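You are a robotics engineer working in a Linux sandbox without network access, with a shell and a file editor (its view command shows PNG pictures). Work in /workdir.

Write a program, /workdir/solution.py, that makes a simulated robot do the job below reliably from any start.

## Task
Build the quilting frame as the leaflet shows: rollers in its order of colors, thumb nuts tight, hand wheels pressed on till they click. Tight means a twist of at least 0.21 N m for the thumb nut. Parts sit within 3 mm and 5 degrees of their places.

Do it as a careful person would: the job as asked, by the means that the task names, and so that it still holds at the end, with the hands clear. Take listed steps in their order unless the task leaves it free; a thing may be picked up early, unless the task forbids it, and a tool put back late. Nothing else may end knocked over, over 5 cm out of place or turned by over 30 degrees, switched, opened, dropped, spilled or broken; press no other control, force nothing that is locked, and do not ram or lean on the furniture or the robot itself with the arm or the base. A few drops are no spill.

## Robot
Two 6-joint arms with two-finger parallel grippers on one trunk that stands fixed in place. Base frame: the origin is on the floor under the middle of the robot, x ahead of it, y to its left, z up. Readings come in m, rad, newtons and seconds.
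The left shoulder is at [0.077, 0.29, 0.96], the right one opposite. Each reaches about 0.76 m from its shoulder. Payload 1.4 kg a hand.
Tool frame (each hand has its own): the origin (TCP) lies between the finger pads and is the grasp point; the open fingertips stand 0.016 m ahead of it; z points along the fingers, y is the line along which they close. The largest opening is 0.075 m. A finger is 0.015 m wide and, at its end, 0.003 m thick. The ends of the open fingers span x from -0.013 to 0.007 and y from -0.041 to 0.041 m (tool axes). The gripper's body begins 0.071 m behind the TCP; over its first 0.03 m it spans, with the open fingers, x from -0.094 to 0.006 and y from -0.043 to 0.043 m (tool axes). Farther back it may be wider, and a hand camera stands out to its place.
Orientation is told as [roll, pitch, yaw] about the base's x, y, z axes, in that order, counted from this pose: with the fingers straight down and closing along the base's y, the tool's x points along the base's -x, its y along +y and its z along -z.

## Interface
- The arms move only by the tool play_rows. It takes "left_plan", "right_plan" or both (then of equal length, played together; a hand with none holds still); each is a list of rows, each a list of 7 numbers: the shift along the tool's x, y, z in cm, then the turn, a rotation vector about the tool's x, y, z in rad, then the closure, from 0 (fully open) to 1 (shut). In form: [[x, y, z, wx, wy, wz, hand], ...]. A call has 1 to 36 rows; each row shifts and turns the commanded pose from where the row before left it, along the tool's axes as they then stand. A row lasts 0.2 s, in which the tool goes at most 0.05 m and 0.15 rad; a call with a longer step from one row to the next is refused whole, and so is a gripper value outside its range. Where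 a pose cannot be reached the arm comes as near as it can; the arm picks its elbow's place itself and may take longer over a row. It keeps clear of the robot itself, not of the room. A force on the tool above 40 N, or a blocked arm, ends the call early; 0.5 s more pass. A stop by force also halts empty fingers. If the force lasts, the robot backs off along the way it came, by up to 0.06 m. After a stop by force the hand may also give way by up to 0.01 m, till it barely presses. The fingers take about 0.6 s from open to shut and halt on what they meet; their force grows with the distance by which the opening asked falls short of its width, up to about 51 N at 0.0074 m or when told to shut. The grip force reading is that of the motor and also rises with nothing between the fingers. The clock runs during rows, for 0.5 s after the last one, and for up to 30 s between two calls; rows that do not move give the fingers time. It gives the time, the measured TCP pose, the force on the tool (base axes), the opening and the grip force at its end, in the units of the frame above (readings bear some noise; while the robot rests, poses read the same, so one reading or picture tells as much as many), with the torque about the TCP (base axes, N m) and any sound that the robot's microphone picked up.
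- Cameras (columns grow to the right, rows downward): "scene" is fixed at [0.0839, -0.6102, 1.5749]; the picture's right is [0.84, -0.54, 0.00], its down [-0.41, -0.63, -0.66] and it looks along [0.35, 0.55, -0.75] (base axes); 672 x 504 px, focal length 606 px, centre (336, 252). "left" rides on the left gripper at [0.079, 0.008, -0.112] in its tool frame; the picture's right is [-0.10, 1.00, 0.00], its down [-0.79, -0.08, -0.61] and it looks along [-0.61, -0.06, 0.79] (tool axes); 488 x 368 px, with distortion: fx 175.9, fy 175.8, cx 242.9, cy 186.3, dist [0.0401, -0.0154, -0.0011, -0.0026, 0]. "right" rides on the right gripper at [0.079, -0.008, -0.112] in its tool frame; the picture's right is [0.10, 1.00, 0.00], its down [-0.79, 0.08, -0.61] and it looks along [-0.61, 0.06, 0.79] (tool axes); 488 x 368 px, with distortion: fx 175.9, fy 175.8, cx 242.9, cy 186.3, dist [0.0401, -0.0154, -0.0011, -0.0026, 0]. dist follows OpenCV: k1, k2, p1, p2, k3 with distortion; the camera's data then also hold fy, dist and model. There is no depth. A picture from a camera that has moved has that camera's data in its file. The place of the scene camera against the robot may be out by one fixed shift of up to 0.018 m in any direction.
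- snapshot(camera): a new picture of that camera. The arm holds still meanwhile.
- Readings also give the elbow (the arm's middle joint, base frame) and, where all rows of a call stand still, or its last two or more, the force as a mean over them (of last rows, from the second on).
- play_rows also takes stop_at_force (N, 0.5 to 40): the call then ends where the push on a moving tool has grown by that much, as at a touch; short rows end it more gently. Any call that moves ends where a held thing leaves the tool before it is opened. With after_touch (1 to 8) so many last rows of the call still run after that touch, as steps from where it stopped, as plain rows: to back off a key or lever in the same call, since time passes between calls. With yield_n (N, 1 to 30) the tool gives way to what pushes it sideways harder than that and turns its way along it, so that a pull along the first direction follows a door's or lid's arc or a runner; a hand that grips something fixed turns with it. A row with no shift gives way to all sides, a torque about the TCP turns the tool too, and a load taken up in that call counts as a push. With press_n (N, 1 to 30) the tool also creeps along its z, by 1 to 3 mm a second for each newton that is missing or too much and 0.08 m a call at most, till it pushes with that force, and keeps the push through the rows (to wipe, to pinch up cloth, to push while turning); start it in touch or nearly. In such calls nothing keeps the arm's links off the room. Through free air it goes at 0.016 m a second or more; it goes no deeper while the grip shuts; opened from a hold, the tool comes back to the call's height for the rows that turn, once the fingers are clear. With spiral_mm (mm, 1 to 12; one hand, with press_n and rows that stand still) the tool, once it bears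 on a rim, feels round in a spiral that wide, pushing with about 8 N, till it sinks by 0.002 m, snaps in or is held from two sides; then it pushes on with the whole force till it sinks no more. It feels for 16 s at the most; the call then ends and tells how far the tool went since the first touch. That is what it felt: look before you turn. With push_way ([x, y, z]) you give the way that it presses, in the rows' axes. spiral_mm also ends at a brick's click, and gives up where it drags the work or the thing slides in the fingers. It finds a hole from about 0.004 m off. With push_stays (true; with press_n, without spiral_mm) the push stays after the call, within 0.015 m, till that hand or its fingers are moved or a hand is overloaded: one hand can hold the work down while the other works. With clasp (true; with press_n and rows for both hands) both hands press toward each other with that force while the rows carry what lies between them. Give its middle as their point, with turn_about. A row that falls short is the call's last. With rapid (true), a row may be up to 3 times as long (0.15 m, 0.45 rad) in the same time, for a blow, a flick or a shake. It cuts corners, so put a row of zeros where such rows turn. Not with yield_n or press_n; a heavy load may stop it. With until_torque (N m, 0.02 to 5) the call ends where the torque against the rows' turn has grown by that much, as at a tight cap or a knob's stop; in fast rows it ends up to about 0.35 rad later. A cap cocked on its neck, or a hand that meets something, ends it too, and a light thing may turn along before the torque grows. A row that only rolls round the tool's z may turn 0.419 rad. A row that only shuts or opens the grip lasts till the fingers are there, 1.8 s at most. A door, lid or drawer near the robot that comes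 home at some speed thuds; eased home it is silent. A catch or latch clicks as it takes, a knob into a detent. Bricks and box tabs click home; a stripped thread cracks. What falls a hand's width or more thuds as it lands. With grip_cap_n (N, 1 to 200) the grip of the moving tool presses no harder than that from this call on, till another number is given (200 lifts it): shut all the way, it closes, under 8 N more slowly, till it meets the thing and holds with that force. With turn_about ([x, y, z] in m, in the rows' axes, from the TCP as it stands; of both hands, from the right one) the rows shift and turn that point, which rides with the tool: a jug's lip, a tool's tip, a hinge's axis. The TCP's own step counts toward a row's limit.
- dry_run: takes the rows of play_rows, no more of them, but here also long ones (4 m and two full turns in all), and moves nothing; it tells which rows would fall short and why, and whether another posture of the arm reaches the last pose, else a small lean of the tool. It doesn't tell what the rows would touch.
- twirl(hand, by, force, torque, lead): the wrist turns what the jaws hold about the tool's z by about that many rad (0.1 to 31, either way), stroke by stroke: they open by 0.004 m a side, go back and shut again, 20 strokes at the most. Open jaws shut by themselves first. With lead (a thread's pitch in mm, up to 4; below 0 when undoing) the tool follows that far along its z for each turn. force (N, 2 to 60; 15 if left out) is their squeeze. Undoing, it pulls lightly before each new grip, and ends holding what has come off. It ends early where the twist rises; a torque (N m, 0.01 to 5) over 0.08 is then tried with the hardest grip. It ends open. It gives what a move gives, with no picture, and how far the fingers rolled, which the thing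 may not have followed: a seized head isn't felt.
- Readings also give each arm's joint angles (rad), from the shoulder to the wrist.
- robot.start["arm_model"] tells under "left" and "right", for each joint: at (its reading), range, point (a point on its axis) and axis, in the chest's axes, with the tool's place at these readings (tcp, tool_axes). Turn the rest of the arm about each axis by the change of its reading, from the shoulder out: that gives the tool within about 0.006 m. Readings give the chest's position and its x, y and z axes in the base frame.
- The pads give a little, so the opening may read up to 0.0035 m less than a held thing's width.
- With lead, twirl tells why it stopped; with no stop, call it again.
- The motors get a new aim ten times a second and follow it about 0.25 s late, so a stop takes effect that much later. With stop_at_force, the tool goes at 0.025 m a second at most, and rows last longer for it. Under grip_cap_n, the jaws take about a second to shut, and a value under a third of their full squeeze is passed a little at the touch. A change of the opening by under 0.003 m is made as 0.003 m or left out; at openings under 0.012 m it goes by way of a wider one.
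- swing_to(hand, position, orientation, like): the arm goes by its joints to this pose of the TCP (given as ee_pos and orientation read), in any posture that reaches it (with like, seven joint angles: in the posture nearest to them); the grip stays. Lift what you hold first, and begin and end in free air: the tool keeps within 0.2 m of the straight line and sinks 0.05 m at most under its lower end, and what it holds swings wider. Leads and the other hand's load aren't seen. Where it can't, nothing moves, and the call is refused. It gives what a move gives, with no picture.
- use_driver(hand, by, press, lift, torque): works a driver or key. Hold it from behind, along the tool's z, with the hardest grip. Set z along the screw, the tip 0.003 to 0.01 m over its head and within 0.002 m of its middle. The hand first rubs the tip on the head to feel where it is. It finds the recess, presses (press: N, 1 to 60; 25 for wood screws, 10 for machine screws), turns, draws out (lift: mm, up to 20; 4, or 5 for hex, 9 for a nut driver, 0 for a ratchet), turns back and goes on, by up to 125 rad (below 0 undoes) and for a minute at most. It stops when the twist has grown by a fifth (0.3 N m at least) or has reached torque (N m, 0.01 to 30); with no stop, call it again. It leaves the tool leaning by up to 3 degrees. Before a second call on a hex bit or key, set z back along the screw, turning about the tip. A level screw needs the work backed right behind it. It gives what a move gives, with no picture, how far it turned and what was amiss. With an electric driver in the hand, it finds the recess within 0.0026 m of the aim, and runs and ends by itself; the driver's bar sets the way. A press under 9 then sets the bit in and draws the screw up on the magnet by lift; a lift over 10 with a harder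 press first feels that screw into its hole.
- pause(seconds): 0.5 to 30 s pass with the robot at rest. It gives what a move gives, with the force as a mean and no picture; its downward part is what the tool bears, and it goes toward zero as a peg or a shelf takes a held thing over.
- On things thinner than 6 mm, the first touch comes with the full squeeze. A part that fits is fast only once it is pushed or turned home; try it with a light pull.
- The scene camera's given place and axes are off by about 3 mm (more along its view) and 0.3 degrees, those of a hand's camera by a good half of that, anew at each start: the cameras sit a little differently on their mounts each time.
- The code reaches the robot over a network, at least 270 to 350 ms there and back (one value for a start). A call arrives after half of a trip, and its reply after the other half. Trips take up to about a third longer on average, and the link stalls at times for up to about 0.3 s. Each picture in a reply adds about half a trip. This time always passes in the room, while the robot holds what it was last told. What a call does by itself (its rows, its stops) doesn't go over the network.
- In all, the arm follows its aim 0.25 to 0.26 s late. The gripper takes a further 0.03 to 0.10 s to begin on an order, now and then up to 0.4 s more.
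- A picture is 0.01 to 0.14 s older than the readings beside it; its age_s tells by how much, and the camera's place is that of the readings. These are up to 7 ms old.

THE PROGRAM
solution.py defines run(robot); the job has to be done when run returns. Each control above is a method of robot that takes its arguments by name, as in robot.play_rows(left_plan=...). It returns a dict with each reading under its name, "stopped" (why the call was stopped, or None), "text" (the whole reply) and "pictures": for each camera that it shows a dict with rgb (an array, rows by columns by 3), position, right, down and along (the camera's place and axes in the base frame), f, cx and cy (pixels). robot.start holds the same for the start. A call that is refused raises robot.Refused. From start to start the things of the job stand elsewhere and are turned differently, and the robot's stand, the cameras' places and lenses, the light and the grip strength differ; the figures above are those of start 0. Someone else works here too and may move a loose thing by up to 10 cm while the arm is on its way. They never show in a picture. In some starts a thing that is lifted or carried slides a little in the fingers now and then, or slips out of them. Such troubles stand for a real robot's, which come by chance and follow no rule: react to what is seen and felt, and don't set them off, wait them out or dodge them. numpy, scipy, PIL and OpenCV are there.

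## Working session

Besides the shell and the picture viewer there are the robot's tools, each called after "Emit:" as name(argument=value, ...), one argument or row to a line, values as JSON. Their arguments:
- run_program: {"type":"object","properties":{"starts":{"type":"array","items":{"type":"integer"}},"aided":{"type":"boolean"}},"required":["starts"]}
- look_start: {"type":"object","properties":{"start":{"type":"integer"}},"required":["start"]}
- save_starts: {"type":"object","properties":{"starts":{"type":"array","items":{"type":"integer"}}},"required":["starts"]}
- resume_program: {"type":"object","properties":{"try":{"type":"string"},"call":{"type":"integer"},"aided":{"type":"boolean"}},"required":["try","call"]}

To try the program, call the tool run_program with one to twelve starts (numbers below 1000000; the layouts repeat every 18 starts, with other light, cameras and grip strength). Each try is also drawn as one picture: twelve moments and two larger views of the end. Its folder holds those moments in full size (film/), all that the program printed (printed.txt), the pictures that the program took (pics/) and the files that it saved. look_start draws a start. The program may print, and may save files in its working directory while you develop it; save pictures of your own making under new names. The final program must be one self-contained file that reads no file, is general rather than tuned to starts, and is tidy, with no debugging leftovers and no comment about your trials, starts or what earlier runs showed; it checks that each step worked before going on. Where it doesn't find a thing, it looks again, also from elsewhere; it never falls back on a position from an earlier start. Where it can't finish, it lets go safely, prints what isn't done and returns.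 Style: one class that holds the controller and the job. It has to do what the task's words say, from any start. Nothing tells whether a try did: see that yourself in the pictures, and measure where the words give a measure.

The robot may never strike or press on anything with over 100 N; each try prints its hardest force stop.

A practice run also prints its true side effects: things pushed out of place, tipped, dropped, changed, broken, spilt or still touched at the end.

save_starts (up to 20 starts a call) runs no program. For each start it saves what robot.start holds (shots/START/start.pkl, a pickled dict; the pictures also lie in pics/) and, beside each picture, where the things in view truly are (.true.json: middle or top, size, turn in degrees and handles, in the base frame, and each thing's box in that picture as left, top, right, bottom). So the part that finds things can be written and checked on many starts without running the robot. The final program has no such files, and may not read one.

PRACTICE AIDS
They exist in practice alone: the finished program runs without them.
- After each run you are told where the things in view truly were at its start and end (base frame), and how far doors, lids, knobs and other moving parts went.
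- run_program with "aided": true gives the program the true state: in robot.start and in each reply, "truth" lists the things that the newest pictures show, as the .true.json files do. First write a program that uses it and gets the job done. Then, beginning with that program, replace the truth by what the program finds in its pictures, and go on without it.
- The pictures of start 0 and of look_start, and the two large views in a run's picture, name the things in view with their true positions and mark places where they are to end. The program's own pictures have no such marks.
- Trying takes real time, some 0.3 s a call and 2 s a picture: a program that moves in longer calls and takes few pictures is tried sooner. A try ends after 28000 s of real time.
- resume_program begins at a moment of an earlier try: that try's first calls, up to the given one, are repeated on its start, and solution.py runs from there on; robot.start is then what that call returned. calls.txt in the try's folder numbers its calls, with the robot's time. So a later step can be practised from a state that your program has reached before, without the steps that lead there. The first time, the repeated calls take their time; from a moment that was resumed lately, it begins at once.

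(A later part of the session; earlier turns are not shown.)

```bash
cd /workdir && cat src/a_geo.py src/b_shapes.py
```

```text
"""Builds the quilting frame: cheeks, rollers, cap rails, washers, thumb nuts and hand wheels.

Every thing is a few convex solids. Their outlines are matched to the edges in each picture, and one
Kalman filter holds the places of all things together with the errors of the arms and cameras.
Grasps and paths are chosen by inverse kinematics against a height map of what stands on the table.
"""
import itertools
from contextlib import contextmanager
from types import SimpleNamespace as Bag

import cv2
import numpy as np
from scipy.spatial import ConvexHull
from scipy.spatial.transform import Rotation

MM = 1e-3
DEG = np.pi / 180
TABLE = 0.74
ARMS = ("left", "right")
X, Y, Z = range(3)


# ---------------------------------------------------------------- poses

def frame(R=np.eye(3), p=(0, 0, 0)):
    T = np.eye(4)
    T[:3, :3], T[:3, 3] = R, p
    return T


def shift(x, y, z):
    return frame(p=(x, y, z))


def turn(axis, angle):
    """The rotation about a coordinate axis, for one angle or an array of them."""
    T = np.tile(np.eye(4), np.shape(angle) + (1, 1))
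    i, j = (axis + 1) % 3, (axis + 2) % 3
    T[..., i, i] = T[..., j, j] = np.cos(angle)
    T[..., j, i] = np.sin(angle)
    T[..., i, j] = -T[..., j, i]
    return T


def inv(T):
    return np.linalg.inv(T)


def apply(T, P):
    """Points carried by one pose, or by each of many."""
    moved = np.asarray(P) @ np.swapaxes(T[..., :3, :3], -1, -2)
    return moved + (T[:3, 3] if T.ndim == 2 else T[..., None, :3, 3])


def norm(v):
    return np.linalg.norm(v, axis=-1)


def unit(v):
    return v / np.maximum(norm(v), 1e-12)[..., None]


def nudge(T, d):
    """The pose shifted by d[:3] and turned about its own origin by the rotation vector d[3:]."""
    return frame(Rotation.from_rotvec(d[3:]).as_matrix() @ T[:3, :3], T[:3, 3] + d[:3])


def gap(A, B):
    """The nudge that takes B to A."""
    return np.r_[A[:3, 3] - B[:3, 3], Rotation.from_matrix(A[:3, :3] @ B[:3, :3].T).as_rotvec()]


def between(A, B, count):
    """Evenly spaced poses after A, the last of them B."""
    d = gap(B, A)
    return np.array([nudge(A, d * (i + 1) / count) for i in range(count)])


def heading(T):
    return np.arctan2(T[1, 0], T[0, 0])


def spread(mm, degrees):
    """Standard deviations of a pose; each argument is one number or three."""
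    return np.r_[np.ones(3) * mm * MM, np.ones(3) * degrees * DEG]


# ---------------------------------------------------------------- arms

DOWN = turn(Y, np.pi)
SHOULDER = {"left": shift(0.06, 0.3, 0), "right": shift(0.06, -0.3, 0)}
UPPER_ARM, FOREARM, WRIST, HAND = 0.264, (0.245, 0, 0.06), 0.074, (-0.044, 0, -0.1663)
JOINT_AXES = (Z, Y, Y, Y, X, Z)
JOINT_LOW = np.array([-2.583, -1.535, -1.14, -3.106, -1.535, -2.059])
JOINT_HIGH = np.array([2.583, 2.059, 1.483, -0.035, 1.535, 2.059])
BACKLASH = np.array([0.1, 0, 0, 0.04, 0.09, 0.07]) * DEG
WRIST_SAG = np.array([0, 0, 0, 0.3, 0.8, 0]) * DEG
FRICTION = np.array([0.001, 0.005, 0.003, 0.01, 0.008, 0.01])
STROKE = 0.075


def links(root, angles):
    """The frames of the six joints and of the tool, for one posture or many."""
    steps = ((0, 0, 0), (0.02, 0, 0), (0, 0, UPPER_ARM), FOREARM, (0, 0, -WRIST), (0, 0, 0))
    frames = [root]
    for i, (axis, step) in enumerate(zip(JOINT_AXES, steps)):
        frames.append(frames[-1] @ shift(*step) @ turn(axis, angles[..., i]))
    return frames[1:] + [frames[-1] @ shift(*HAND) @ DOWN]


def posture(root, T):
    """The joint angles for tool poses; a pose out of reach gives an elbow past its limit."""
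    W = inv(root) @ T @ DOWN @ inv(shift(*HAND))
    swing = np.arctan2(W[..., 1, 3], W[..., 0, 3])
    M = turn(Z, -swing) @ W
    pitch = np.arctan2(M[..., 0, 2], M[..., 2, 2])
    out, up = M[..., 0, 3] + WRIST * np.sin(pitch) - 0.02, M[..., 2, 3] + WRIST * np.cos(pitch)
    d, a, b = np.hypot(out, up), UPPER_ARM, norm(FOREARM)
    shoulder = np.arctan2(out, up) - np.arccos(np.clip((a * a + d * d - b * b) / (2 * a * d), -1, 1))
    elbow = np.arccos(np.clip((d * d - a * a - b * b) / (2 * a * b), -1, 1)) - np.arctan2(FOREARM[0], FOREARM[2])
    lean, roll = np.arcsin(np.clip(-M[..., 1, 2], -1, 1)), np.arctan2(M[..., 1, 0], M[..., 1, 1])
    return np.stack([swing, shoulder, elbow, pitch - shoulder - elbow, lean, roll], -1)


def droop(root, angles):
    """How far the hand's weight bends the wrist joints."""
    frames = links(root, angles)
    mass = (frames[-1] @ (-0.04, 0, -0.11, 1))[..., :3]
    torque = [np.sum(np.cross(mass - F[..., :3, 3], (0, 0, -8.8)) * F[..., :3, k], -1)
              for F, k in zip(frames, JOINT_AXES)]
    return WRIST_SAG * np.stack(torque, -1)


def pointing(position, yaw, tilt):
    """A tool pose with the fingers tipped forward from straight down."""
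    return shift(*position) @ turn(Z, yaw) @ turn(Y, -tilt) @ DOWN


# ---------------------------------------------------------------- shapes

# The tone of each paint against the table's, and how widely it scatters.
PAINTS = {
    "table": ((0, 0, 0), (0.12, 0.03, 0.035)),
    "pine": ((0.01, 0.32, 0.58), (0.13, 0.04, 0.06)),
    "beech": ((-0.1, 0.475, 0.69), (0.17, 0.05, 0.09)),
    "walnut": ((-0.24, 0.44, 0.48), (0.11, 0.06, 0.09)),
    "tape": ((-0.04, 0.33, 1.5), (0.12, 0.06, 0.3)),
    "zinc": ((-0.05, 0.15, 0.25), (0.08, 0.05, 0.07)),
    "black": ((-0.37, 0.11, 0.13), (0.1, 0.05, 0.07)),
    "red": ((-0.27, 1.2, 0.68), (0.12, 0.22, 0.15)),
    "orange": ((-0.28, 1.15, 2.0), (0.16, 0.22, 0.45)),
    "white": ((0.14, 0.15, 0.24), (0.09, 0.03, 0.045)),
    "blue": ((-0.26, -0.53, -0.6), (0.14, 0.14, 0.14)),
    "hole": ((-0.7, 0.55, 0.6), (0.15, 0.15, 0.25)),
    "steel": None, "unknown": None, "robot": None,
}
PAINT = {name: i for i, name in enumerate(PAINTS)}
COLORS = ("orange", "white", "blue")

BOARD_TOP, STUD_TOP = 0.018, 0.105
STUD_X, STUD_Y = 0.093, 0.1
CHEEK_HEIGHT, RAIL_HEIGHT, WASHER_HEIGHT, NUT_HEIGHT, WHEEL_HEIGHT = 0.055, 0.014, 0.002, 0.017, 0.018
NOTCHES, NOTCH_DEPTH = (-0.058, 0, 0.058), 0.0125
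JOURNAL, LONG_END, SHORT_END = 0.006, -0.125, 0.1122
SLOTS, CRADLE_AXIS, RIB_TOP = (-0.052, 0, 0.052), 0.02, 0.015
LEAFLET_WIDTH, LEAFLET_LENGTH, LEAFLET_LEAN = 0.42, 0.304, 30 * DEG


def hull(corners, paint):
    """A convex solid, without outline."""
    corners = np.array(corners, float)
    shell = ConvexHull(corners)
    planes = shell.equations[np.unique(shell.equations.round(5), axis=0, return_index=True)[1]]
    centre = (corners.min(0) + corners.max(0)) / 2
    return Bag(corners=corners, faces=corners[shell.simplices], planes=planes, paint=PAINT[paint], centre=centre,
               radius=norm(corners - centre).max(), lines=np.zeros((0, 7)), lathe=None)


def line(a, b):
    """Samples of a straight edge: place, direction and length of each."""
    length = norm(b - a)
    count = int(np.ceil(length / 0.002))
    t = (np.arange(count)[:, None] + 0.5) / count
    return np.c_[a + t * (b - a), np.tile(np.r_[(b - a) / length, length / count], (count, 1))]


def box(x, y, z, paint, T=np.eye(4)):
    corners = apply(T, list(itertools.product(x, y, z)))
    solid = hull(corners, paint)
    pairs = [(i, i | bit) for i in range(8) for bit in (1, 2, 4) if not i & bit and (z[1] - z[0] > MM or i & 1)]
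    solid.lines = np.vstack([line(corners[i], corners[j]) for i, j in pairs])
    return solid


def lathe(profile, paint, T=np.eye(4), rims=(0, -1)):
    """A round solid about the z axis of T, from its (height, radius) pairs."""
    def ring(z, r, count):
        a = np.arange(count) * 2 * np.pi / count
        place, way = np.c_[r * np.cos(a), r * np.sin(a), z + 0 * a], np.c_[-np.sin(a), np.cos(a), 0 * a]
        return np.c_[apply(T, place), way @ T[:3, :3].T, np.full(count, 2 * np.pi * r / count)]

    solid = hull(np.vstack([ring(z, r * 1.004, 24)[:, :3] for z, r in profile]), paint)
    solid.lines = np.vstack([solid.lines] + [ring(*profile[i], 48) for i in rims])
    solid.lathe = T, np.vstack([line(np.r_[a, 0], np.r_[b, 0]) for a, b in zip(profile, profile[1:])])
    return solid


def rod(low, high, radius, paint, T=np.eye(4)):
    return lathe([(low, radius), (high, radius)], paint, T)


def spot(radius, x, z, paint="hole"):
    """The mouth of a bore, as a painted disc."""
    solid = lathe([(z - 0.1 * MM, radius), (z + 0.03 * MM, radius)], paint, shift(x, 0, 0), rims=(1,))
    solid.lathe = None
    return solid


def both(half, middle=0):
    return middle - half, middle + half


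def skin(solids, step):
    """Points all over the surface of the solids, about a step apart."""
    points = []
    for a, b, c in np.concatenate([solid.faces for solid in solids]):
        n = int(np.ceil(2 * norm(np.array([b - a, c - a, c - b])).max() / step))
        u, v = np.triu_indices(n + 1)
        points.append(a + u[:, None] / n * (b - a) + (n - v[:, None]) / n * (c - a))
    points = np.vstack(points)
    corners = np.vstack([solid.corners for solid in solids if len(solid.corners) < 20] + [np.zeros((0, 3))])
    return np.vstack([corners, points[np.unique(np.rint(points / step), axis=0, return_index=True)[1]]])


def make_shapes():
    """The solids of each kind of thing. Long things lie along x; a roller's origin is on its axis."""
    stud = [(BOARD_TOP, 0.0029), (STUD_TOP - 0.0025, 0.0029), (STUD_TOP - 0.0006, 0.0022), (STUD_TOP + 0.0004, 0.0006)]
    teeth = np.r_[-0.108, np.ravel([both(0.0066, x) for x in NOTCHES]), 0.108].reshape(-1, 2)
    sill = CHEEK_HEIGHT - NOTCH_DEPTH
    axle = turn(Y, 90 * DEG)
    shapes = {
        "base": [box(both(0.1124), both(0.1248), (0.005, BOARD_TOP), "pine"),
                 box((-0.1067, -0.0907), both(0.08), (BOARD_TOP, BOARD_TOP + 0.2 * MM), "tape")]
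        + [lathe(stud, "steel", shift(x, y, 0), rims=()) for x in both(STUD_X) for y in both(STUD_Y)],
        "cheek": [box(both(0.108), both(0.01), (0, sill), "beech")]
        + [box(x, both(0.01), (sill, CHEEK_HEIGHT), "beech") for x in teeth]
        + [spot(0.0038, x, CHEEK_HEIGHT) for x in both(STUD_X)],
        "rail": [box(both(0.108), both(0.01), (0, RAIL_HEIGHT), "walnut")]
        + [spot(0.0038, x, RAIL_HEIGHT) for x in both(STUD_X)],
        "washer": [rod(0, WASHER_HEIGHT, 0.011, "zinc"), spot(0.0035, 0, WASHER_HEIGHT, "unknown")],
        "nut": [rod(0, 0.006, 0.008, "black"), rod(0.006, NUT_HEIGHT, 0.0133, "black"), spot(0.0031, 0, NUT_HEIGHT)],
        "wheel": [lathe([(0, 0.009), (0.0035, 0.0138), (0.007, 0.0155), (0.015, 0.0155), (0.0178, 0.0145)], "red",
                        rims=range(5))],
        "cradle": [box(both(0.115), both(0.075), (0, 0.005), "pine")]
        + [box(both(0.005, x), both(0.075), (0.005, 0.014), "pine") for x in both(0.1)]
        + [box(both(0.005, x), both(0.003, y), (0.014, 0.023), "pine")
           for x in both(0.1) for middle in SLOTS for y in both(0.01, middle)],
        "strip": [box(both(0.105), both(0.022), (0, 0.005), "pine"),
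                  box(both(0.1), both(0.0025), (0.005, RIB_TOP), "pine")],
        "leaflet": [box((0, 0.001), both(LEAFLET_WIDTH / 2), (0.003, LEAFLET_LENGTH), "white", turn(Y, LEAFLET_LEAN))],
    }
    for color in COLORS:
        shapes[color] = [rod(LONG_END, SHORT_END, JOURNAL, "pine", axle), rod(-0.0888, 0.0888, 0.0115, "pine", axle),
                         rod(-0.0797, 0.0797, 0.0125, color, axle)]
    return shapes


def make_finger(side):
    """One finger with its slide, its pad in the plane y = 0."""
    tip = [(x, y, 0.016) for x in (-0.006, 0.007) for y in (0, 0.003)]
    knuckle = [(-0.026, 0, -0.017), (-0.02, 0.004, -0.017), (0.007, 0, -0.017), (0.007, 0.007, -0.017)]
    root = [(-0.042, 0, -0.045), (-0.078, 0, -0.06), (0.008, 0, -0.06), (0.009, 0.026, -0.058), (-0.078, 0.024, -0.06)]
    slide = list(itertools.product((-0.08, 0.005), (-0.02, 0.024), (-0.075, -0.06)))
    return [hull(np.array(part) * (1, side, 1), "robot") for part in (tip + knuckle, knuckle + root, slide)]


SHAPES = make_shapes()
SKINS = {kind: skin(solids, 0.006) for kind, solids in SHAPES.items() if kind != "leaflet"}
SIZES = {kind: max(norm(solid.corners[:, :2]).max() for solid in solids) for kind, solids in SHAPES.items()}
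MARKS = {kind: solids[:1] for kind, solids in SHAPES.items()}
MARKS.update({color: SHAPES[color][2:] for color in COLORS}, base=SHAPES["base"][:2], nut=SHAPES["nut"][1:2],
             leaflet=[box((0.004, 0.03), both(LEAFLET_WIDTH / 2), (0.006, 0.01), "white")])
ROUGH = {kind: spread((4, 4, 4), 2 if size > 0.05 else 10) for kind, size in SIZES.items()}
ROUGH["leaflet"] = spread(22, 1.5)
RESTS = {kind: [np.eye(4)] for kind in SHAPES}
RESTS.update({color: [shift(0, 0, CRADLE_AXIS)] for color in COLORS}, washer=[shift(0, 0, RIB_TOP)])
FINGERS = {side: make_finger(side) for side in (-1, 1)}
PALM = [box((-0.094, 0.006), both(0.043), (-0.088, -0.071), "robot"),
        rod(-0.2, -0.088, 0.03, "robot", shift(-0.044, 0, 0))]
LENS = [box(both(0.013), both(0.013, 0), (-0.026, 0), "robot", shift(0.079, 0, -0.112) @ turn(Y, -38 * DEG)),
        box((-0.02, 0.085), both(0.008), (-0.13, -0.117), "robot")]
LIMBS = {1: [box(both(0.04), both(0.04), (-0.04, UPPER_ARM + 0.04), "robot")],
         2: [box((-0.04, 0.06), both(0.045), (-0.04, 0.09), "robot"),
             box((0.03, 0.28), both(0.035), (0.025, 0.095), "robot")],
         3: [box((-0.033, 0.09), both(0.032), (-0.106, -0.04), "robot"),
             box(both(0.033), both(0.035), (-0.04, 0.033), "robot")]}
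```

```bash
cd /workdir && cat src/c_vision.py src/d_reach.py
```

```text
# ---------------------------------------------------------------- pictures

def tone(rgb):
    """Log brightness and two log color ratios; differences of it do not depend on exposure or cast."""
    r, g, b = np.moveaxis(np.log(np.asarray(rgb, np.float32) + 6), -1, 0)
    return np.stack([(r + g + b) * 0.133, (r - g) * 1.2, (r + g) / 2 - b], -1)


TONES, SCATTER = np.array([paint or np.full((2, 3), np.nan) for paint in PAINTS.values()], np.float32).swapaxes(0, 1)


def make_view(picture):
    axes = Rotation.from_matrix(np.c_[picture["right"], picture["down"], picture["along"]]).as_matrix()
    rgb = np.asarray(picture["rgb"], np.float32)
    return Bag(T=frame(axes, picture["position"]), rgb=rgb, tone=tone(cv2.GaussianBlur(rgb, (0, 0), 0.7)),
               focal=np.array([picture["f"], picture.get("fy", picture["f"])]), size=np.array(rgb.shape[1::-1]),
               middle=np.array([picture["cx"], picture["cy"]]) - 0.5, dist=picture.get("dist", np.zeros(5)))


def distort(view, m):
    x, y = m[..., 0], m[..., 1]
    k1, k2, p1, p2, k3 = view.dist
    r = x * x + y * y
    gain = 1 + r * (k1 + r * (k2 + r * k3))
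    return np.stack([x * gain + 2 * p1 * x * y + p2 * (r + 2 * x * x),
                     y * gain + 2 * p2 * x * y + p1 * (r + 2 * y * y)], -1)


def project(view, P):
    """The pixels of points; far outside the picture for points that the lens does not take in."""
    Q = apply(inv(view.T), P)
    m = Q[..., :2] / np.maximum(Q[..., 2:], 1e-6)
    outside = norm(m)[..., None] > 1.85
    return np.where(outside, -1e3, distort(view, np.where(outside, 0, m)) * view.focal + view.middle)


def rays(view, pixels):
    seen = (pixels - view.middle) / view.focal
    m = seen
    for _ in range(4):
        m = m + seen - distort(view, m)
    return unit(np.concatenate([m, np.ones_like(m[..., :1])], -1)) @ view.T[:3, :3].T


def in_picture(view, pixels, border=4):
    return np.all((pixels > border) & (pixels < view.size - 1 - border), -1)


def cast(eye, ways, bodies):
    """For each ray the depth, body, paint and normal of the first solid it meets; bodies are (pose, solids)."""
    depth, normal = np.full(len(ways), 9.0), np.zeros((len(ways), 3))
    body, paint = np.full(len(ways), -1), np.full(len(ways), PAINT["unknown"])
    for i, (T, solids) in enumerate(bodies):
        origin, local = (eye - T[:3, 3]) @ T[:3, :3], ways @ T[:3, :3]
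        for solid in solids:
            centre = solid.centre - origin
            along = local @ centre
            near = np.flatnonzero((centre @ centre - along ** 2 < solid.radius ** 2) & (along - solid.radius < depth))
            if not len(near):
                continue
            slope = local[near] @ solid.planes[:, :3].T + 1e-12
            cross = -(solid.planes[:, :3] @ origin + solid.planes[:, 3]) / slope
            entries = np.where(slope < 0, cross, -9)
            face, entry = entries.argmax(1), entries.max(1)
            hit = (entry < np.where(slope > 0, cross, 9).min(1)) & (entry > 0) & (entry < depth[near])
            near = near[hit]
            depth[near], body[near], paint[near] = entry[hit], i, solid.paint
            normal[near] = solid.planes[face[hit], :3] @ T[:3, :3].T
    return depth, body, paint, normal


def outline(solid, eye):
    """Samples of a solid's edges and of its silhouette as seen from the eye."""
    if solid.lathe is None:
        return solid.lines
    T, profile = solid.lathe
    z, r, _, dz, dr, _, length = np.tile(profile, (2, 1)).T
    e = apply(inv(T), eye)
    cosine = (r - dr / dz * (z - e[2])) / max(np.hypot(e[0], e[1]), 1e-9)
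    a = np.arctan2(e[1], e[0]) + np.repeat([1, -1], len(profile)) * np.arccos(np.clip(cosine, -1, 1))
    place = np.c_[r * np.cos(a), r * np.sin(a), z]
    way = unit(np.cross(np.c_[np.cos(a), np.sin(a), -dr / dz], place - e))
    return np.vstack([solid.lines, np.c_[apply(T, place), way @ T[:3, :3].T, length][np.abs(cosine) < 1]])


def sample_outline(view, T, solids, most):
    """A body's outline, thinned out evenly in the picture: point, normal in the picture and weight."""
    lines = np.vstack([outline(solid, apply(inv(T), view.T[:3, 3])) for solid in solids])
    P = apply(T, lines[:, :3])
    pixels = project(view, P)
    way = (project(view, P + 1e-4 * lines[:, 3:6] @ T[:3, :3].T) - pixels) / 1e-4
    length = np.minimum(norm(way) * lines[:, 6], 6) * in_picture(view, pixels)
    pitch = max(2, length.sum() / most)
    keep = np.diff(np.floor(np.r_[0, length.cumsum()] / pitch)) > 0
    return np.c_[lines[:, :3], P, unit(way)[:, ::-1] * (1, -1), np.full(len(P), min(pitch / 3, 1.5))][keep]


def visible_edges(view, bodies, count, most=500):
    """The edge samples that the picture should show of the first bodies, with the change of tone across each."""
    samples = [sample_outline(view, T, solids, most) for T, solids in bodies[:count]]
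    owner = np.repeat(np.arange(count), [len(rows) for rows in samples])
    local, P, across, weight = np.split(np.vstack(samples), [3, 6, 8], axis=1)
    probes = project(view, P) + np.array([-2.2, -0.5, 0.5, 2.2])[:, None, None] * across
    depth, body, paint, normal = (a.reshape(4, len(P), *a.shape[1:])
                                  for a in cast(view.T[:3, 3], rays(view, probes).reshape(-1, 3), bodies))

    def alike(a, b):
        smooth = (np.sum(normal[a] * normal[b], 1) > 0.5) | np.isin(paint[a], (PAINT["steel"], PAINT["unknown"]))
        return (paint[a] == paint[b]) & smooth

    far = norm(P - view.T[:3, 3])
    play = MM + 3 * far / view.focal[0]
    own = ((body[1:3] == owner) & (np.abs(depth[1:3] - far) < play)).any(0) & (depth[1:3].min(0) > far - play)
    change = TONES[paint[2]] - TONES[paint[1]]
    change[:, 0] += 0.22 * (normal[2, :, 2].clip(0) - normal[1, :, 2].clip(0))
    weight = weight[:, 0] * np.where(alike(0, 1) & alike(2, 3), 1, 0.3) * np.where(paint[1] == paint[2], 0.4, 1)
    edges = Bag(owner=owner, local=local, across=across, change=np.nan_to_num(change), weight=weight)
    return subset(edges, own & ~alike(1, 2) & ~(paint == PAINT["robot"]).any(0))


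def subset(edges, keep):
    return Bag(**{key: value[keep] for key, value in vars(edges).items()})


def profiles(image, edges, offsets):
    """The picture along each edge's normal."""
    grid = (edges.pixels[:, None] + offsets[:, None] * edges.across[:, None]).astype(np.float32)
    side = (edges.across[:, None, ::-1] * (0.7, -0.7)).astype(np.float32)
    return sum(cv2.remap(image, grid + k * side, None, cv2.INTER_CUBIC, borderMode=cv2.BORDER_REPLICATE)
               for k in (-1, 1)) / 2


def likeness(view, edges, offsets):
    """From 0 to 1: how well the picture shows each edge's change of tone at these evenly spaced offsets."""
    n = int(round(1 / (offsets[1] - offsets[0])))
    wide = profiles(view.tone, edges, offsets[0] - 1 + np.arange(len(offsets) + 2 * n) / n)
    step = wide[:, 2 * n:] - wide[:, :-2 * n]
    size, expected = norm(step), norm(edges.change)[:, None]
    along = np.einsum("ijk,ik->ij", step, unit(edges.change)).clip(0)
    strength = np.where(expected > 0.08, along ** 3 / (size ** 2 + 1e-9), 0.7 * size)
    return strength ** 2 / (strength ** 2 + (0.3 * expected).clip(0.07, 0.25) ** 2)


def locate(view, edges, reach):
    """The offset in pixels of the nearest fitting edge from each sample, and how much to trust it."""
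    offsets = np.arange(-reach - 0.5, reach + 0.51, 0.25)
    wide = profiles(view.rgb, edges, offsets[0] - 0.75 + np.arange(len(offsets) + 6) / 4)
    slope, like = norm(wide[:, 6:] - wide[:, :-6]), likeness(view, edges, offsets)
    peak = (slope[:, 1:-1] >= slope[:, :-2]) & (slope[:, 1:-1] > slope[:, 2:])
    merit = peak * (like * np.sqrt(slope) * np.exp(-(offsets / reach) ** 2))[:, 1:-1]
    i, j = np.arange(len(slope)), merit.argmax(1) + 1
    a, b, c = slope[i, j - 1], slope[i, j], slope[i, j + 1]
    offset = offsets[j] + 0.25 * np.clip(0.5 * (a - c) / np.minimum(a - 2 * b + c, -1e-6), -1, 1)
    return offset, (merit.max(1) > 0) * like[i, j] * b * b / (b * b + 100)


def place_edges(view, edges, poses):
    """Sets the samples' pixels for these poses of their bodies, and how a twist of its body moves each."""
    P = apply(poses[edges.owner], edges.local[:, None])[:, 0]
    edges.pixels = project(view, P)
    moved = project(view, P + 1e-5 * np.eye(3)[:, None]) - edges.pixels
    push = np.sum(moved * edges.across, -1).T.clip(-0.2, 0.2) / 1e-5
    edges.lever = np.c_[push, np.cross(P, push)]


def search(view, edges, effect, rng, rounds=7, count=500):
    """The mix of modes, in standard deviations, that best lays the edges on the picture (cross-entropy search)."""
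    reach = min(60, np.ceil(3 * np.sqrt(np.mean(np.sum(effect ** 2, 1))) + 2))
    offsets = np.arange(-reach, reach + 0.1, 0.5)
    like = likeness(view, edges, offsets).astype(np.float32)
    like[:, [0, -1]] = 0
    modes = effect.shape[1]
    mean, best, width = np.zeros(modes), np.zeros(modes), np.eye(modes)
    starts = np.arange(len(effect)) * len(offsets)
    for _ in range(rounds):
        blur = max(0.6, 0.6 * np.sqrt(np.average(np.sum((effect @ width) ** 2, 1), weights=edges.weight)))
        soft = cv2.GaussianBlur(like, (2 * int(3 * blur) + 1, 1), blur).ravel()
        tries = np.vstack([best, mean + rng.standard_normal((count, modes)) @ width.T])
        cells = (2 * (tries @ effect.T + reach) + 0.5).clip(0, len(offsets) - 1).astype(int)
        merit = soft[starts + cells] @ edges.weight
        top = tries[np.argsort(0.003 * merit.max() * np.sum(tries ** 2, 1) - merit)[:count // 14]]
        best, mean = top[0], top.mean(0)
        width = np.linalg.cholesky(1.2 * np.atleast_2d(np.cov(top.T)) + 0.03 * width @ width.T)
    return mean


def plane_pixels(view, T, xs, ys):
    """The pixels of a grid in the xy plane of T."""
    grid = np.stack([*np.meshgrid(xs, ys, indexing="ij"), np.zeros((len(xs), len(ys)))], -1)
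    return project(view, apply(T, grid)).astype(np.float32)


def paint_shares(view):
    """For each paint, how much each pixel looks like it; the bluest wide patch before the robot is the table."""
    pixels = plane_pixels(view, shift(0, 0, TABLE), np.arange(0.1, 0.9, 0.008), np.arange(-0.8, 0.8, 0.008))
    columns, rows = pixels[in_picture(view, pixels)].astype(int).T
    tones = view.tone[rows, columns][view.cover[rows, columns] <= TABLE + MM]
    warmth, levels = tones[:, 1] + tones[:, 2], np.arange(-0.45, 0.25, 0.01)
    counts = (np.abs(warmth - levels[:, None]) < 0.03).sum(1)
    if counts.max() < 20:
        return np.zeros((len(PAINTS),) + view.cover.shape, np.uint8)
    level = levels[np.argmax(counts > 0.3 * counts.max())] + 0.03
    relative = view.tone - np.median(tones[np.abs(warmth - level) < 0.06], 0)
    fits = np.nan_to_num([(1 + np.sum(((relative - mean) / sigma) ** 2, -1) / 6) ** -4
                          for mean, sigma in zip(TONES, SCATTER)])
    fits[[PAINT["zinc"], PAINT["white"]]] = fits[PAINT["zinc"]] + fits[PAINT["white"]]
    return np.uint8(255 * fits / (fits.sum(0) - fits[PAINT["zinc"]] + 0.02))


def plan_view(views, paint, planes, xs, ys):
    """A map of how much the paint shows in all of the planes at once, and how well each cell is seen."""
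    total, weights = np.zeros((2, len(xs), len(ys)), np.float32)
    for view in views:
        share, weight = 1, 1 / norm(view.T[:3, 3] - apply(planes[0], (xs.mean(), ys.mean(), 0))) * view.focal[0] / 500
        for T in planes:
            pixels = plane_pixels(view, T, xs, ys)
            cover = cv2.remap(view.cover, pixels, None, cv2.INTER_NEAREST, borderValue=9)
            weight = weight * (cover <= T[2, 3] + MM / 4 + T[2, 0] * xs[:, None] + T[2, 1] * ys)
            share = np.minimum(share, cv2.remap(view.shares[paint], pixels, None, cv2.INTER_LINEAR) / np.float32(255))
        total, weights = total + weight * share, weights + weight
    return (total / (weights + 1e-6)).astype(np.float32), weights


def stencil(corners, cell):
    """A kernel that gives the mean inside the corners' outline less the mean of a band around it."""
    half = int(np.abs(corners[:, :2]).max() / cell) + 6
    inside = np.zeros((2 * half + 1,) * 2, np.uint8)
    polygon = cv2.convexHull(np.rint((corners[:, 1::-1] / cell + half) * 16).astype(np.int32))
    cv2.fillConvexPoly(inside, polygon, 1, shift=4)
    band = cv2.dilate(inside, cv2.getStructuringElement(cv2.MORPH_ELLIPSE, (9, 9))) - inside
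    return (inside / inside.sum() - 0.7 * band / band.sum()).astype(np.float32)


# ---------------------------------------------------------------- grasps and free space

def grasps(width, height, ahead, places=(0,), flips=(0,), most=55):
    """Tool poses in a thing's frame: the fingers cross its middle plane at the height and reach ahead beyond that."""
    options = list(itertools.product(places, flips, np.arange(0, most + 1, 5) * DEG))
    poses = [pointing((x, 0, height(tilt)), flip, tilt) @ shift(0, 0, ahead - FINGERTIP) for x, flip, tilt in options]
    cost = [0.25 * tilt ** 2 + 4 * abs(x) for x, _, tilt in options]
    return Bag(width=width, poses=np.array(poses), cost=np.array(cost))


def low_grasps(width, floor, ahead, **more):
    """Grasps whose lowest corner stays at the floor height."""
    return grasps(width, lambda tilt: floor + ahead * np.cos(tilt) + 0.007 * np.sin(tilt), ahead, **more)


FINGERTIP = 0.016
GRASPS = {
    "cheek": grasps(0.02, lambda tilt: 0.036, 0.012, places=(-0.03, 0, 0.03)),
    "rail": low_grasps(0.02, 0.003, 0.006, places=(-0.04, -0.02, 0, 0.02, 0.04), most=45),
    "washer": grasps(0.022, lambda tilt: 0.001, 0.005),
    "nut": low_grasps(0.0266, 0.0035, 0.006),
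    "wheel": low_grasps(0.0306, 0.003, 0.005),
}
TWINS = {"cheek": turn(Z, np.array([0, np.pi])), "rail": turn(Z, np.array([0, np.pi]))}
for name in ("washer", "nut", "wheel"):
    TWINS[name] = turn(Z, np.arange(0, 360, 10) * DEG)
for name in COLORS:
    GRASPS[name] = grasps(0.025, lambda tilt: 0, 0.006, places=(-0.04, -0.02, 0, 0.02, 0.04), flips=(0, np.pi), most=45)
    TWINS[name] = turn(X, np.arange(-50, 51, 10) * DEG)


def padded(solids, step, margin):
    """Surface points, each with the distance that it likes to keep from other things."""
    points = skin(solids, step)
    return np.c_[points, np.full(len(points), margin)]


FINGER_SKINS = {side: np.vstack([padded(solids[:1], 0.005, 0.005), padded(solids[1:], 0.011, 0.009)])
                for side, solids in FINGERS.items()}
HAND_SKIN = np.vstack([padded(PALM, 0.013, 0.012), padded(LENS, 0.008, 0.01)])
LIMB_SKINS = {i: padded(solids, 0.035, 0.025) for i, solids in LIMBS.items()}
ELBOW_ROOM = np.array([0.2, 0.2, 0.35, 0.15, 0.2, 0.15])


def clearance(points, bodies, most=0.04):
    """The distance of each point from the table's plane and the nearest body; never overrated."""
    distance = np.minimum(points[:, 2] - TABLE, most)
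    low = np.flatnonzero(points[:, 2] < TABLE + 0.15)
    for T, solids in bodies:
        corners = apply(T, np.vstack([solid.corners for solid in solids]))
        first, last = corners.min(0) - most, corners.max(0) + most
        near = low if last[2] < TABLE + 0.15 else np.arange(len(points))
        for k in (Y, X, Z):
            near = near[np.abs(points[near, k] - (first[k] + last[k]) / 2) < (last[k] - first[k]) / 2]
        local = apply(inv(T), points[near])
        for solid in solids:
            close = norm(local - solid.centre) < solid.radius + most
            depth = (local[close] @ solid.planes[:, :3].T + solid.planes[:, 3]).max(1)
            distance[near[close]] = np.minimum(distance[near[close]], depth)
    return distance


def room(root, angles, opening, bodies, load=np.zeros((0, 4)), extra=0):
    """For each posture, the least distance of arm and load from the bodies, as a share of the distance liked."""
    frames = links(root, angles)
    hand = np.vstack([HAND_SKIN, load] + [s + (0, side * opening / 2, 0, 0) for side, s in FINGER_SKINS.items()])
    parts = [(frames[-1], hand)] + [(frames[i], points) for i, points in LIMB_SKINS.items()]
    points = np.concatenate([apply(T, part[:, :3]) for T, part in parts], 1)
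    liked = np.concatenate([part[:, 3] for _, part in parts]) + extra
    return (clearance(points.reshape(-1, 3), bodies).reshape(len(angles), -1) / liked).min(1)


def comfort(angles):
    """How far the postures keep from the joints' limits, as a share of what is liked."""
    return (np.minimum(angles - JOINT_LOW, JOINT_HIGH - angles) / ELBOW_ROOM).min(-1)


HOVER, GRASP_GAP, RELEASE_GAP = 0.07, 0.007, 0.005




# ---------------------------------------------------------------- the job

INVENTORY = ({"base": 1}, {"leaflet": 1, "orange": 1, "blue": 1, "cheek": 2, "rail": 2},
             {"cradle": 1, "white": 1, "strip": 1, "wheel": 3, "nut": 4, "washer": 4})
HOLDERS = {"washer": ("strip", (0.11, 0.008)), "white": ("cradle", (0.03, 0.07))}
CHEEK_TOP = BOARD_TOP + CHEEK_HEIGHT
RAIL_TOP = CHEEK_TOP + RAIL_HEIGHT
AXLE_HEIGHT = CHEEK_TOP - NOTCH_DEPTH + JOURNAL
STUDS = list(itertools.product((STUD_X, -STUD_X), (STUD_Y, -STUD_Y)))


def fitting(kind, seat, top, short=0):
    """A part's seat on the base; it meets the frame at the height top, and the hand stops short of the seat."""
    goal = shift(0, 0, short) @ seat
    return Bag(kind=kind, seat=seat, goal=goal, entry=top - goal[2, 3], rise=(0, 0, top - goal[2, 3] + 0.02))


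def make_stages(colors):
    """The leaflet's steps; those of one stage are done with the frame at one stand."""
    sides = (STUD_Y, -STUD_Y)
    return [[fitting("cheek", shift(0, y, BOARD_TOP), STUD_TOP) for y in sides],
            [fitting(color, shift(x, 0, AXLE_HEIGHT) @ turn(Z, 90 * DEG), CHEEK_TOP + 0.0115)
             for color, x in zip(colors, NOTCHES)],
            [fitting("rail", shift(0, y, CHEEK_TOP), STUD_TOP) for y in sides]
            + [fitting("washer", shift(x, y, RAIL_TOP), STUD_TOP, 0.008) for x, y in STUDS]
            + [fitting("nut", shift(x, y, RAIL_TOP + WASHER_HEIGHT), STUD_TOP, 0.008) for x, y in STUDS]]
```

```bash
cd /workdir && cat src/e_belief.py src/f_motion.py
```

```text
# ---------------------------------------------------------------- the builder

SLACK = spread(0.7, 0.15)
RESTING = np.array([1, 1, 0.02, 0.02, 0.02, 1])


class Trouble(Exception):
    """A step did not work out."""


class Builder:
    def __init__(self, robot):
        self.robot = robot
        self.reply = robot.start
        self.rng = np.random.default_rng(0)
        self.cov = np.zeros((0, 0))
        self.nodes, self.things = [], []
        self.table = None
        self.scene = self.add_node(make_view(robot.start["pictures"]["scene"]).T, None, spread(11, 0.3))
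        self.arms = {name: self.add_arm(name) for name in ARMS}
        self.untaught = [node.T for node in self.nodes], self.cov.copy()

    # ------------------------------------------------------------ what is believed to be where

    def add_node(self, T, parent, sigma, **more):
        """A pose that the filter estimates, given in the frame of its parent."""
        n = len(self.cov)
        self.cov = np.pad(self.cov, (0, 6))
        self.cov[n:, n:] = np.diag(sigma ** 2)
        self.nodes.append(Bag(T=T, parent=parent, at=slice(n, n + 6), arm=None))
        vars(self.nodes[-1]).update(more)
        return self.nodes[-1]

    def add_arm(self, name):
        """The chain from an arm's foot to its camera; the joints' node holds their offsets in place of a pose."""
        arm = Bag(name=name, foot=shift(*self.reply["chest position"]) @ SHOULDER[name], play=np.zeros(6), held=None)
        reading = self.reading(arm)
        arm.angles = arm.seen_at = posture(arm.foot, reading)
        arm.command, arm.bias, arm.trips, arm.opening, arm.closure = reading, np.zeros(6), 0, STROKE, 0.0
        arm.mount = inv(reading) @ make_view(self.reply["pictures"][name]).T
        arm.root = self.add_node(arm.foot, None, spread((9, 5, 5), 0.8))
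        arm.joints = self.add_node(np.zeros(6), arm.root, np.array([0.7, 1, 0.7, 2.6, 1.5, 1.2]) * DEG, arm=arm)
        arm.tool = self.add_node(np.eye(4), arm.joints, SLACK)
        arm.lens = self.add_node(arm.mount, arm.tool, spread((1.6, 1.3, 2), 0.2))
        return arm

    def add_thing(self, kind, T, sigma):
        self.things.append(self.add_node(T, None, sigma, kind=kind, lost=True, seat=None))
        return self.things[-1]

    def all_of(self, *kinds):
        return [thing for thing in self.things if thing.kind in kinds]

    def present(self):
        return [thing for thing in self.things if not thing.lost]

    def reading(self, arm):
        R = Rotation.from_euler("xyz", self.reply[arm.name + "_orientation"]).as_matrix()
        return frame(R, self.reply[arm.name + "_ee_pos"]) @ DOWN

    def bend(self, arm, angles):
        """What the joints truly stand at, less what they read."""
        return arm.joints.T + arm.play + droop(arm.foot, angles)

    def chain(self, node):
        """A node's pose in the world, and the twist that each entry of the filter's state gives it."""
        if node is None:
            return np.eye(4), np.zeros((6, len(self.cov)))
        above, effect = self.chain(node.parent)
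        if node.arm:
            *joints, T = links(above, node.arm.angles + self.bend(node.arm, node.arm.angles))
            axes = np.array([F[:3, k] for F, k in zip(joints, JOINT_AXES)])
            effect[:, node.at] = np.c_[np.cross([F[:3, 3] for F in joints], axes), axes].T
        else:
            T, R = above @ node.T, above[:3, :3]
            effect[:, node.at] = np.block([[R, np.cross(T[:3, 3], R.T).T], [0 * R, R]])
        return T, effect

    def pose(self, node):
        if node is None:
            return np.eye(4)
        if node.arm:
            return links(self.pose(node.parent), node.arm.angles + self.bend(node.arm, node.arm.angles))[-1]
        return self.pose(node.parent) @ node.T

    def loosen(self, node, sigma):
        self.cov[node.at, node.at] += np.diag(sigma ** 2)

    def attach(self, node, parent, sigma, T=None):
        """Hands a thing to a new parent, where it is or at the world pose T, and forgets how well that was known."""
        node.T = inv(self.pose(parent)) @ (self.pose(node) if T is None else T)
        node.parent = parent
        self.cov[node.at] = self.cov[:, node.at] = 0
        self.loosen(node, sigma)

    def correct(self, before, change):
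        for node, T in zip(self.nodes, before):
            node.T = T + change[node.at] if node.arm else nudge(T, change[node.at])

    def forget_slack(self, arm):
        """The arm's local error fades as it moves away from where the last picture measured it."""
        kept = np.exp(-norm(arm.angles - arm.seen_at) / 0.5)
        arm.tool.T = nudge(np.eye(4), kept * gap(arm.tool.T, np.eye(4)))
        self.cov[arm.tool.at] *= kept
        self.cov[:, arm.tool.at] *= kept
        self.loosen(arm.tool, SLACK * np.sqrt(1.3 - kept ** 2))
        arm.seen_at = arm.angles

    def robot_bodies(self, camera):
        bodies = []
        for arm in self.arms.values():
            T = self.pose(arm.tool)
            bodies += [(T, PALM)] + [(T @ shift(0, side * arm.opening / 2, 0), FINGERS[side]) for side in FINGERS]
            if camera is not arm.lens:
                joints = links(arm.root.T, arm.angles + arm.joints.T)
                bodies += [(T, LENS)] + [(joints[i], solids) for i, solids in LIMBS.items()]
        return bodies

    def edges_in(self, view, camera, things):
        view.T = self.pose(camera)
        others = [thing for thing in self.things if not thing.lost and not any(thing is t for t in things)]
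        bodies = [(self.pose(thing), SHAPES[thing.kind]) for thing in things + others]
        return visible_edges(view, bodies + self.robot_bodies(camera) + [(np.eye(4), [self.table.solid])], len(things))

    def linearize(self, view, camera, things, edges):
        """Places the edges; returns the twist against the camera that the state gives each thing."""
        view.T, moved = self.chain(camera)
        poses, effects = zip(*map(self.chain, things))
        place_edges(view, edges, np.array(poses))
        return np.vstack([effect - moved for effect in effects])

    def fit(self, view, camera, things, least):
        """Lays the things' outlines on the picture and, if they match well enough, takes the result in."""
        before, change = [node.T for node in self.nodes], np.zeros(len(self.cov))
        edges = self.edges_in(view, camera, things)
        for thing in things:
            thing.shown = thing.match = thing.ends = 0
        for scale in (1, 0.3, 0, 0, 0):
            if edges.weight.sum() < 4:
                self.correct(before, 0 * change)
                return False
            effect = self.linearize(view, camera, things, edges)
            lever = np.zeros((len(edges.owner), len(things), 6))
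            lever[np.arange(len(lever)), edges.owner] = edges.lever
            lever = lever.reshape(len(lever), -1)
            link = self.cov @ effect.T
            prior = effect @ link
            if scale:
                sizes, modes = np.linalg.eig(prior @ (lever.T * edges.weight) @ lever / edges.weight.sum())
                order = [i for i in np.argsort(-sizes.real)[:7] if sizes[i].real * scale ** 2 > 0.25]
                if not order or sizes[order[0]].real * scale ** 2 < 0.8:
                    continue
                pull = (lever.T * edges.weight) @ lever @ modes[:, order].real
                moves = scale * link @ pull / np.sqrt(np.sum(pull * (prior @ pull), 0))
                change = change + moves @ search(view, edges, lever @ effect @ moves, self.rng)
                self.correct(before, change)
                edges = self.edges_in(view, camera, things)
                continue
            offset, trust = locate(view, edges, 2)
            aim, rest = offset + lever @ effect @ change, offset
            for width in (1, 0.5, 0.4):
                weight = edges.weight * trust / (1 + (rest / width) ** 2) ** 2 / 0.6 ** 2
                info = (lever.T * weight) @ lever
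                gain = link @ np.linalg.inv(np.eye(len(info)) + info @ prior)
                change = gain @ (lever.T * weight) @ aim
                rest = aim - lever @ effect @ change
            self.correct(before, change)
        good = edges.weight * np.minimum(2 * trust, 1) / (1 + (rest / 0.8) ** 4)
        for i, thing in enumerate(things):
            thing.shown = edges.weight[edges.owner == i].sum()
            thing.match = good[edges.owner == i].sum() / max(thing.shown, 1e-9)
            ends = (edges.owner == i) & (np.abs(edges.local[:, 0]) > 0.107)
            thing.ends = np.sum(good[ends] - 0.5 * edges.weight[ends])
        getattr(view, 'edges', []).append((edges, rest))  # DEV
        if good.sum() < least * edges.weight.sum():
            self.correct(before, 0 * change)
            return False
        self.cov = self.cov - gain @ info @ link.T
        self.cov = (self.cov + self.cov.T) / 2
        return True

    def doubt(self, thing):
        """How far off, roughly, the ends of a thing may be against its parent."""
        return np.sqrt(np.diag(self.cov)[thing.at] @ np.repeat([1, SIZES[thing.kind] ** 2], 3))

    def absorb(self, view, camera, least=0.35):
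        """Fits the well-known things together, which settles the camera, and then each doubtful one."""
        view.edges = []  # DEV
        things = sorted((thing for thing in self.things if not thing.lost), key=lambda thing: -SIZES[thing.kind])
        sure = [thing for thing in things if self.doubt(thing) < 3 * MM]
        for thing in sure:
            self.loosen(thing, spread(0.06, 0.02) * RESTING)
        doubtful = [thing for thing in things if not any(thing is t for t in sure)]
        view.settled = bool(sure) and self.fit(view, camera, sure, least)
        for thing in doubtful:
            view.settled |= self.fit(view, camera, [thing], 0.45)
        view.T = self.pose(camera)


    # ------------------------------------------------------------ moving the arms

    def set_angles(self, arm, reading):
        angles = posture(arm.foot, reading)
        arm.play = np.clip(arm.play - (angles - arm.angles), -BACKLASH, BACKLASH)
        arm.angles = angles

    def note(self, reply):
        """Takes in the readings of a reply; after a stop or a pose out of reach, the command is near the reading."""
        self.reply = reply
        for arm in self.arms.values():
            reading = self.reading(arm)
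            self.set_angles(arm, reading)
            arm.opening = reply[arm.name + "_opening"]
            if reply["stopped"] or any(key.startswith(arm.name + " hand out of reach") for key in reply):
                arm.command, arm.trips = reading, 1

    def angles_for(self, arm, T):
        """What the joints must read for the tool to truly stand at these poses."""
        true = posture(arm.root.T, T @ inv(arm.tool.T))
        return true - self.bend(arm, true)

    def play(self, courses, pace=0.04, still=0, **options):
        """Runs arms together through equally many postures; a course is (arm, postures) or has closures too."""
        ways = [[arm.command, *links(arm.foot, np.asarray(postures))[-1]] for arm, postures, *_ in courses]
        limits = (pace, (0.42 if options.get("rapid") else 0.14) * min(1, pace / 0.02))
        sizes = [[norm(gap(B, A).reshape(2, 3)) / limits for A, B in zip(way, way[1:])] for way in ways]
        counts = np.ceil(np.max(sizes, (0, 2))).clip(1).astype(int)
        plans = {}
        for (arm, postures, *closures), way in zip(courses, ways):
            closures = closures[0] if closures else [arm.closure] * len(postures)
            poses = np.concatenate([[way[0]]] + [between(A, B, n) for A, B, n in zip(way, way[1:], counts)])
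            steps = inv(poses[:-1]) @ poses[1:]
            turns = Rotation.from_matrix(steps[:, :3, :3]).as_rotvec()
            rows = np.c_[100 * steps[:, :3, 3], turns, np.repeat(closures, counts)].tolist()
            arm.command, arm.closure = way[-1], float(closures[-1])
            plans[arm.name + "_plan"] = rows + [[0.0] * 6 + [arm.closure]] * still
        for first in range(0, counts.sum() + still, 36):
            self.note(self.robot.play_rows(**{key: rows[first:first + 36] for key, rows in plans.items()}, **options))
            if self.reply["stopped"]:
                return False
        return True

    def steer(self, arm, T, pace=0.005, **options):
        """One slow step to the pose, commanded ahead by what the joints' friction holds back.

        The sticky wrist joints are left alone where they are nearly right; the others make up for them.
        """
        start, (*joints, tool) = arm.angles, links(arm.foot, arm.angles)
        need = self.angles_for(arm, T) - start
        levers = np.array([np.cross(F[:3, k], tool[:3, 3] - F[:3, 3]) for F, k in zip(joints, JOINT_AXES)]).T
        idle = need[3:] * (np.abs(need[3:]) < 0.006)
        need += np.r_[np.linalg.solve(levers[:, :3], levers[:, 3:] @ idle), -idle]
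        way = np.sign(need) * (np.abs(need) > 0.0006)
        lead = np.where(way, way * arm.friction, 0.8 * (posture(arm.foot, arm.command) - start - arm.bias))
        done = self.play([(arm, [start + need + arm.bias + lead])], pace=pace, still=2, **options)
        miss = np.clip(start + need - arm.angles, -0.01, 0.01) * np.abs(way) * done
        arm.bias = np.clip(arm.bias + 0.35 * miss, -0.02, 0.02)
        arm.friction = np.clip(arm.friction + 0.1 * way * miss, 0.6 * FRICTION, 2 * FRICTION)
        return done

    def glide(self, moves, pace=0.02, **options):
        """Moves each arm's tool along a straight line to its pose."""
        count = int(max(norm(gap(T, self.pose(arm.tool))[:3]) for arm, T in moves) / pace) + 1
        ways = [(arm, self.angles_for(arm, between(self.pose(arm.tool), T, count))) for arm, T in moves]
        return self.play([(arm, way.clip(JOINT_LOW, JOINT_HIGH) + arm.bias) for arm, way in ways], pace * 1.2, **options)

    def set_jaws(self, openings, **options):
        """Opens or shuts each hand to its width and waits for the fingers."""
        self.play([(arm, [posture(arm.foot, arm.command)], [np.clip(1 - width / STROKE, 0, 1)])
                   for arm, width in openings], still=2, **options)

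    def obstacles(self, without=(), arms=()):
        skipped = [*without, *(arm.held for arm in self.arms.values())]
        bodies = [(self.pose(t), SHAPES[t.kind]) for t in self.present() if not any(t is s for s in skipped)]
        bodies.append((self.table.T, self.table.fence))
        for arm in arms:
            joints = links(arm.root.T, arm.angles + arm.joints.T)
            bodies += [(joints[-1], PALM + LENS)] + [(joints[i], solids) for i, solids in LIMBS.items()]
        return bodies

    def other(self, arm):
        return self.arms[ARMS[arm.name == ARMS[0]]]

    def load(self, arm):
        """The surface of what the arm holds, in the tool's frame."""
        if arm.held is None:
            return np.zeros((0, 4))
        points = apply(arm.lens.T @ arm.held.T, SKINS[arm.held.kind])
        return np.c_[points, np.full(len(points), 0.008)]

    def route(self, arm, T, opening):
        """Postures from here to the pose: the plain swing of the joints, lifted and drawn in as far as needed."""
        start, end = arm.angles + self.bend(arm, arm.angles), posture(arm.root.T, T @ inv(arm.tool.T))
        plain = links(arm.root.T, np.linspace(start, end, 12))[-1]
        length = norm(np.diff(plain[:, :3, 3], axis=0)).sum() + 0.2 * np.abs(end - start).max()
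        count = int(length / 0.03) + 2
        plain = links(arm.root.T, np.linspace(start, end, count))[-1]
        inward = unit((arm.root.T[:3, 3] - plain[:, :3, 3]) * (1, 1, 0))
        ease = np.sin(np.linspace(0, np.pi, count))[:, None] ** 0.7
        bodies, load, best = self.obstacles(arms=[self.other(arm)]), self.load(arm), (-9, None)
        for level, drawn in ((0, 0), (0.15, 0), (0.19, 0), (0.19, 0.05), (0.23, 0.05), (0.23, 0.12), (0.28, 0.16)):
            middle = plain.copy()
            middle[:, 2, 3] = np.maximum(middle[:, 2, 3], TABLE + level)
            middle[:, :3, 3] += drawn * ease * inward
            rise, sink = (int(abs(middle[i, 2, 3] - plain[i, 2, 3]) / 0.03) + 1 for i in (0, -1))
            way = np.concatenate([[plain[0]], between(plain[0], middle[0], rise), middle[1:],
                                  between(middle[-1], plain[-1], sink)])
            way = posture(arm.root.T, way).clip(JOINT_LOW + 0.02, JOINT_HIGH - 0.02)
            way = way[np.r_[True, norm(np.diff(way, axis=0)) > 1e-4]]
            fine = np.concatenate([way, (way[1:] + way[:-1]) / 2])
            free = room(arm.root.T, fine, opening, bodies, load, extra=0.008)
            merit = min(1, free.min() / np.clip(0.95 * min(free[0], free[len(way) - 1]), 0.05, 1))
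            best = max(best, (merit - 0.3 * level - 0.3 * drawn, way), key=lambda option: option[0])
            if merit == 1:
                break
        if best[0] < 0.3:
            raise Trouble(f"the {arm.name} arm finds no free way")
        return best[1] - self.bend(arm, best[1])

    def travel(self, arm, T, opening=None):
        """Goes through free space to the pose, the fingers meanwhile taking the opening."""
        closure = arm.closure if opening is None else np.clip(1 - opening / STROKE, 0, 1)
        way = self.route(arm, T, max(arm.opening, opening or 0))
        closures = [arm.closure] * (len(way) // 2) + [closure] * (len(way) - len(way) // 2)
        expected = arm.angles
        for angles in way:
            expected = np.clip(expected, angles - FRICTION, angles + FRICTION)
        if not self.play([(arm, way, closures)], pace=0.045, still=3):
            raise Trouble(f"the {arm.name} arm was stopped on its way: {self.reply['stopped']}")
        arm.trips, arm.bias = arm.trips + 1, np.zeros(6)
        drift = gap(self.reading(arm), links(arm.foot, expected)[-1] @ inv(links(arm.foot, way[-1])[-1]) @ arm.command)
        arm.command = nudge(arm.command, drift * max(1 / arm.trips, 0.2))

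    def park(self, arm):
        """Takes the hand out of the way, in front of its shoulder."""
        x, y, _ = apply(inv(self.table.T), arm.foot[:3, 3])
        T = self.table.T @ pointing((x + 0.22, y, 0.24), 0, 15 * DEG)
        if norm(gap(T, self.pose(arm.tool))[:3]) > 0.03:
            self.travel(arm, T)

    def snap(self, arm=None):
        """A picture from an arm's camera or the fixed one, with the robot's state when it was taken."""
        name = arm.name if arm else "scene"
        view = make_view(self.robot.snapshot(camera=name)["pictures"][name])
        if arm:
            self.set_angles(arm, view.T @ inv(arm.mount))
        view.arm, view.camera = arm, arm.lens if arm else self.scene
        view.state = [(a.angles, a.play, a.opening) for a in self.arms.values()]
        view.T, view.shares = self.pose(view.camera), None
        return view

    @contextmanager
    def as_in(self, view):
        """For a while, the arms count as standing where they stood when the picture was taken."""
        def swap(states):
            before = [(arm.angles, arm.play, arm.opening) for arm in self.arms.values()]
            for arm, state in zip(self.arms.values(), states):
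                arm.angles, arm.play, arm.opening = state
            return before

        now = swap(view.state)
        try:
            yield
        finally:
            swap(now)

    def study(self, view, least=0.35):
        with self.as_in(view):
            if view.arm:
                self.forget_slack(view.arm)
            self.absorb(view, view.camera, least)
        return view

    def look(self, arm=None):
        return self.study(self.snap(arm))
```

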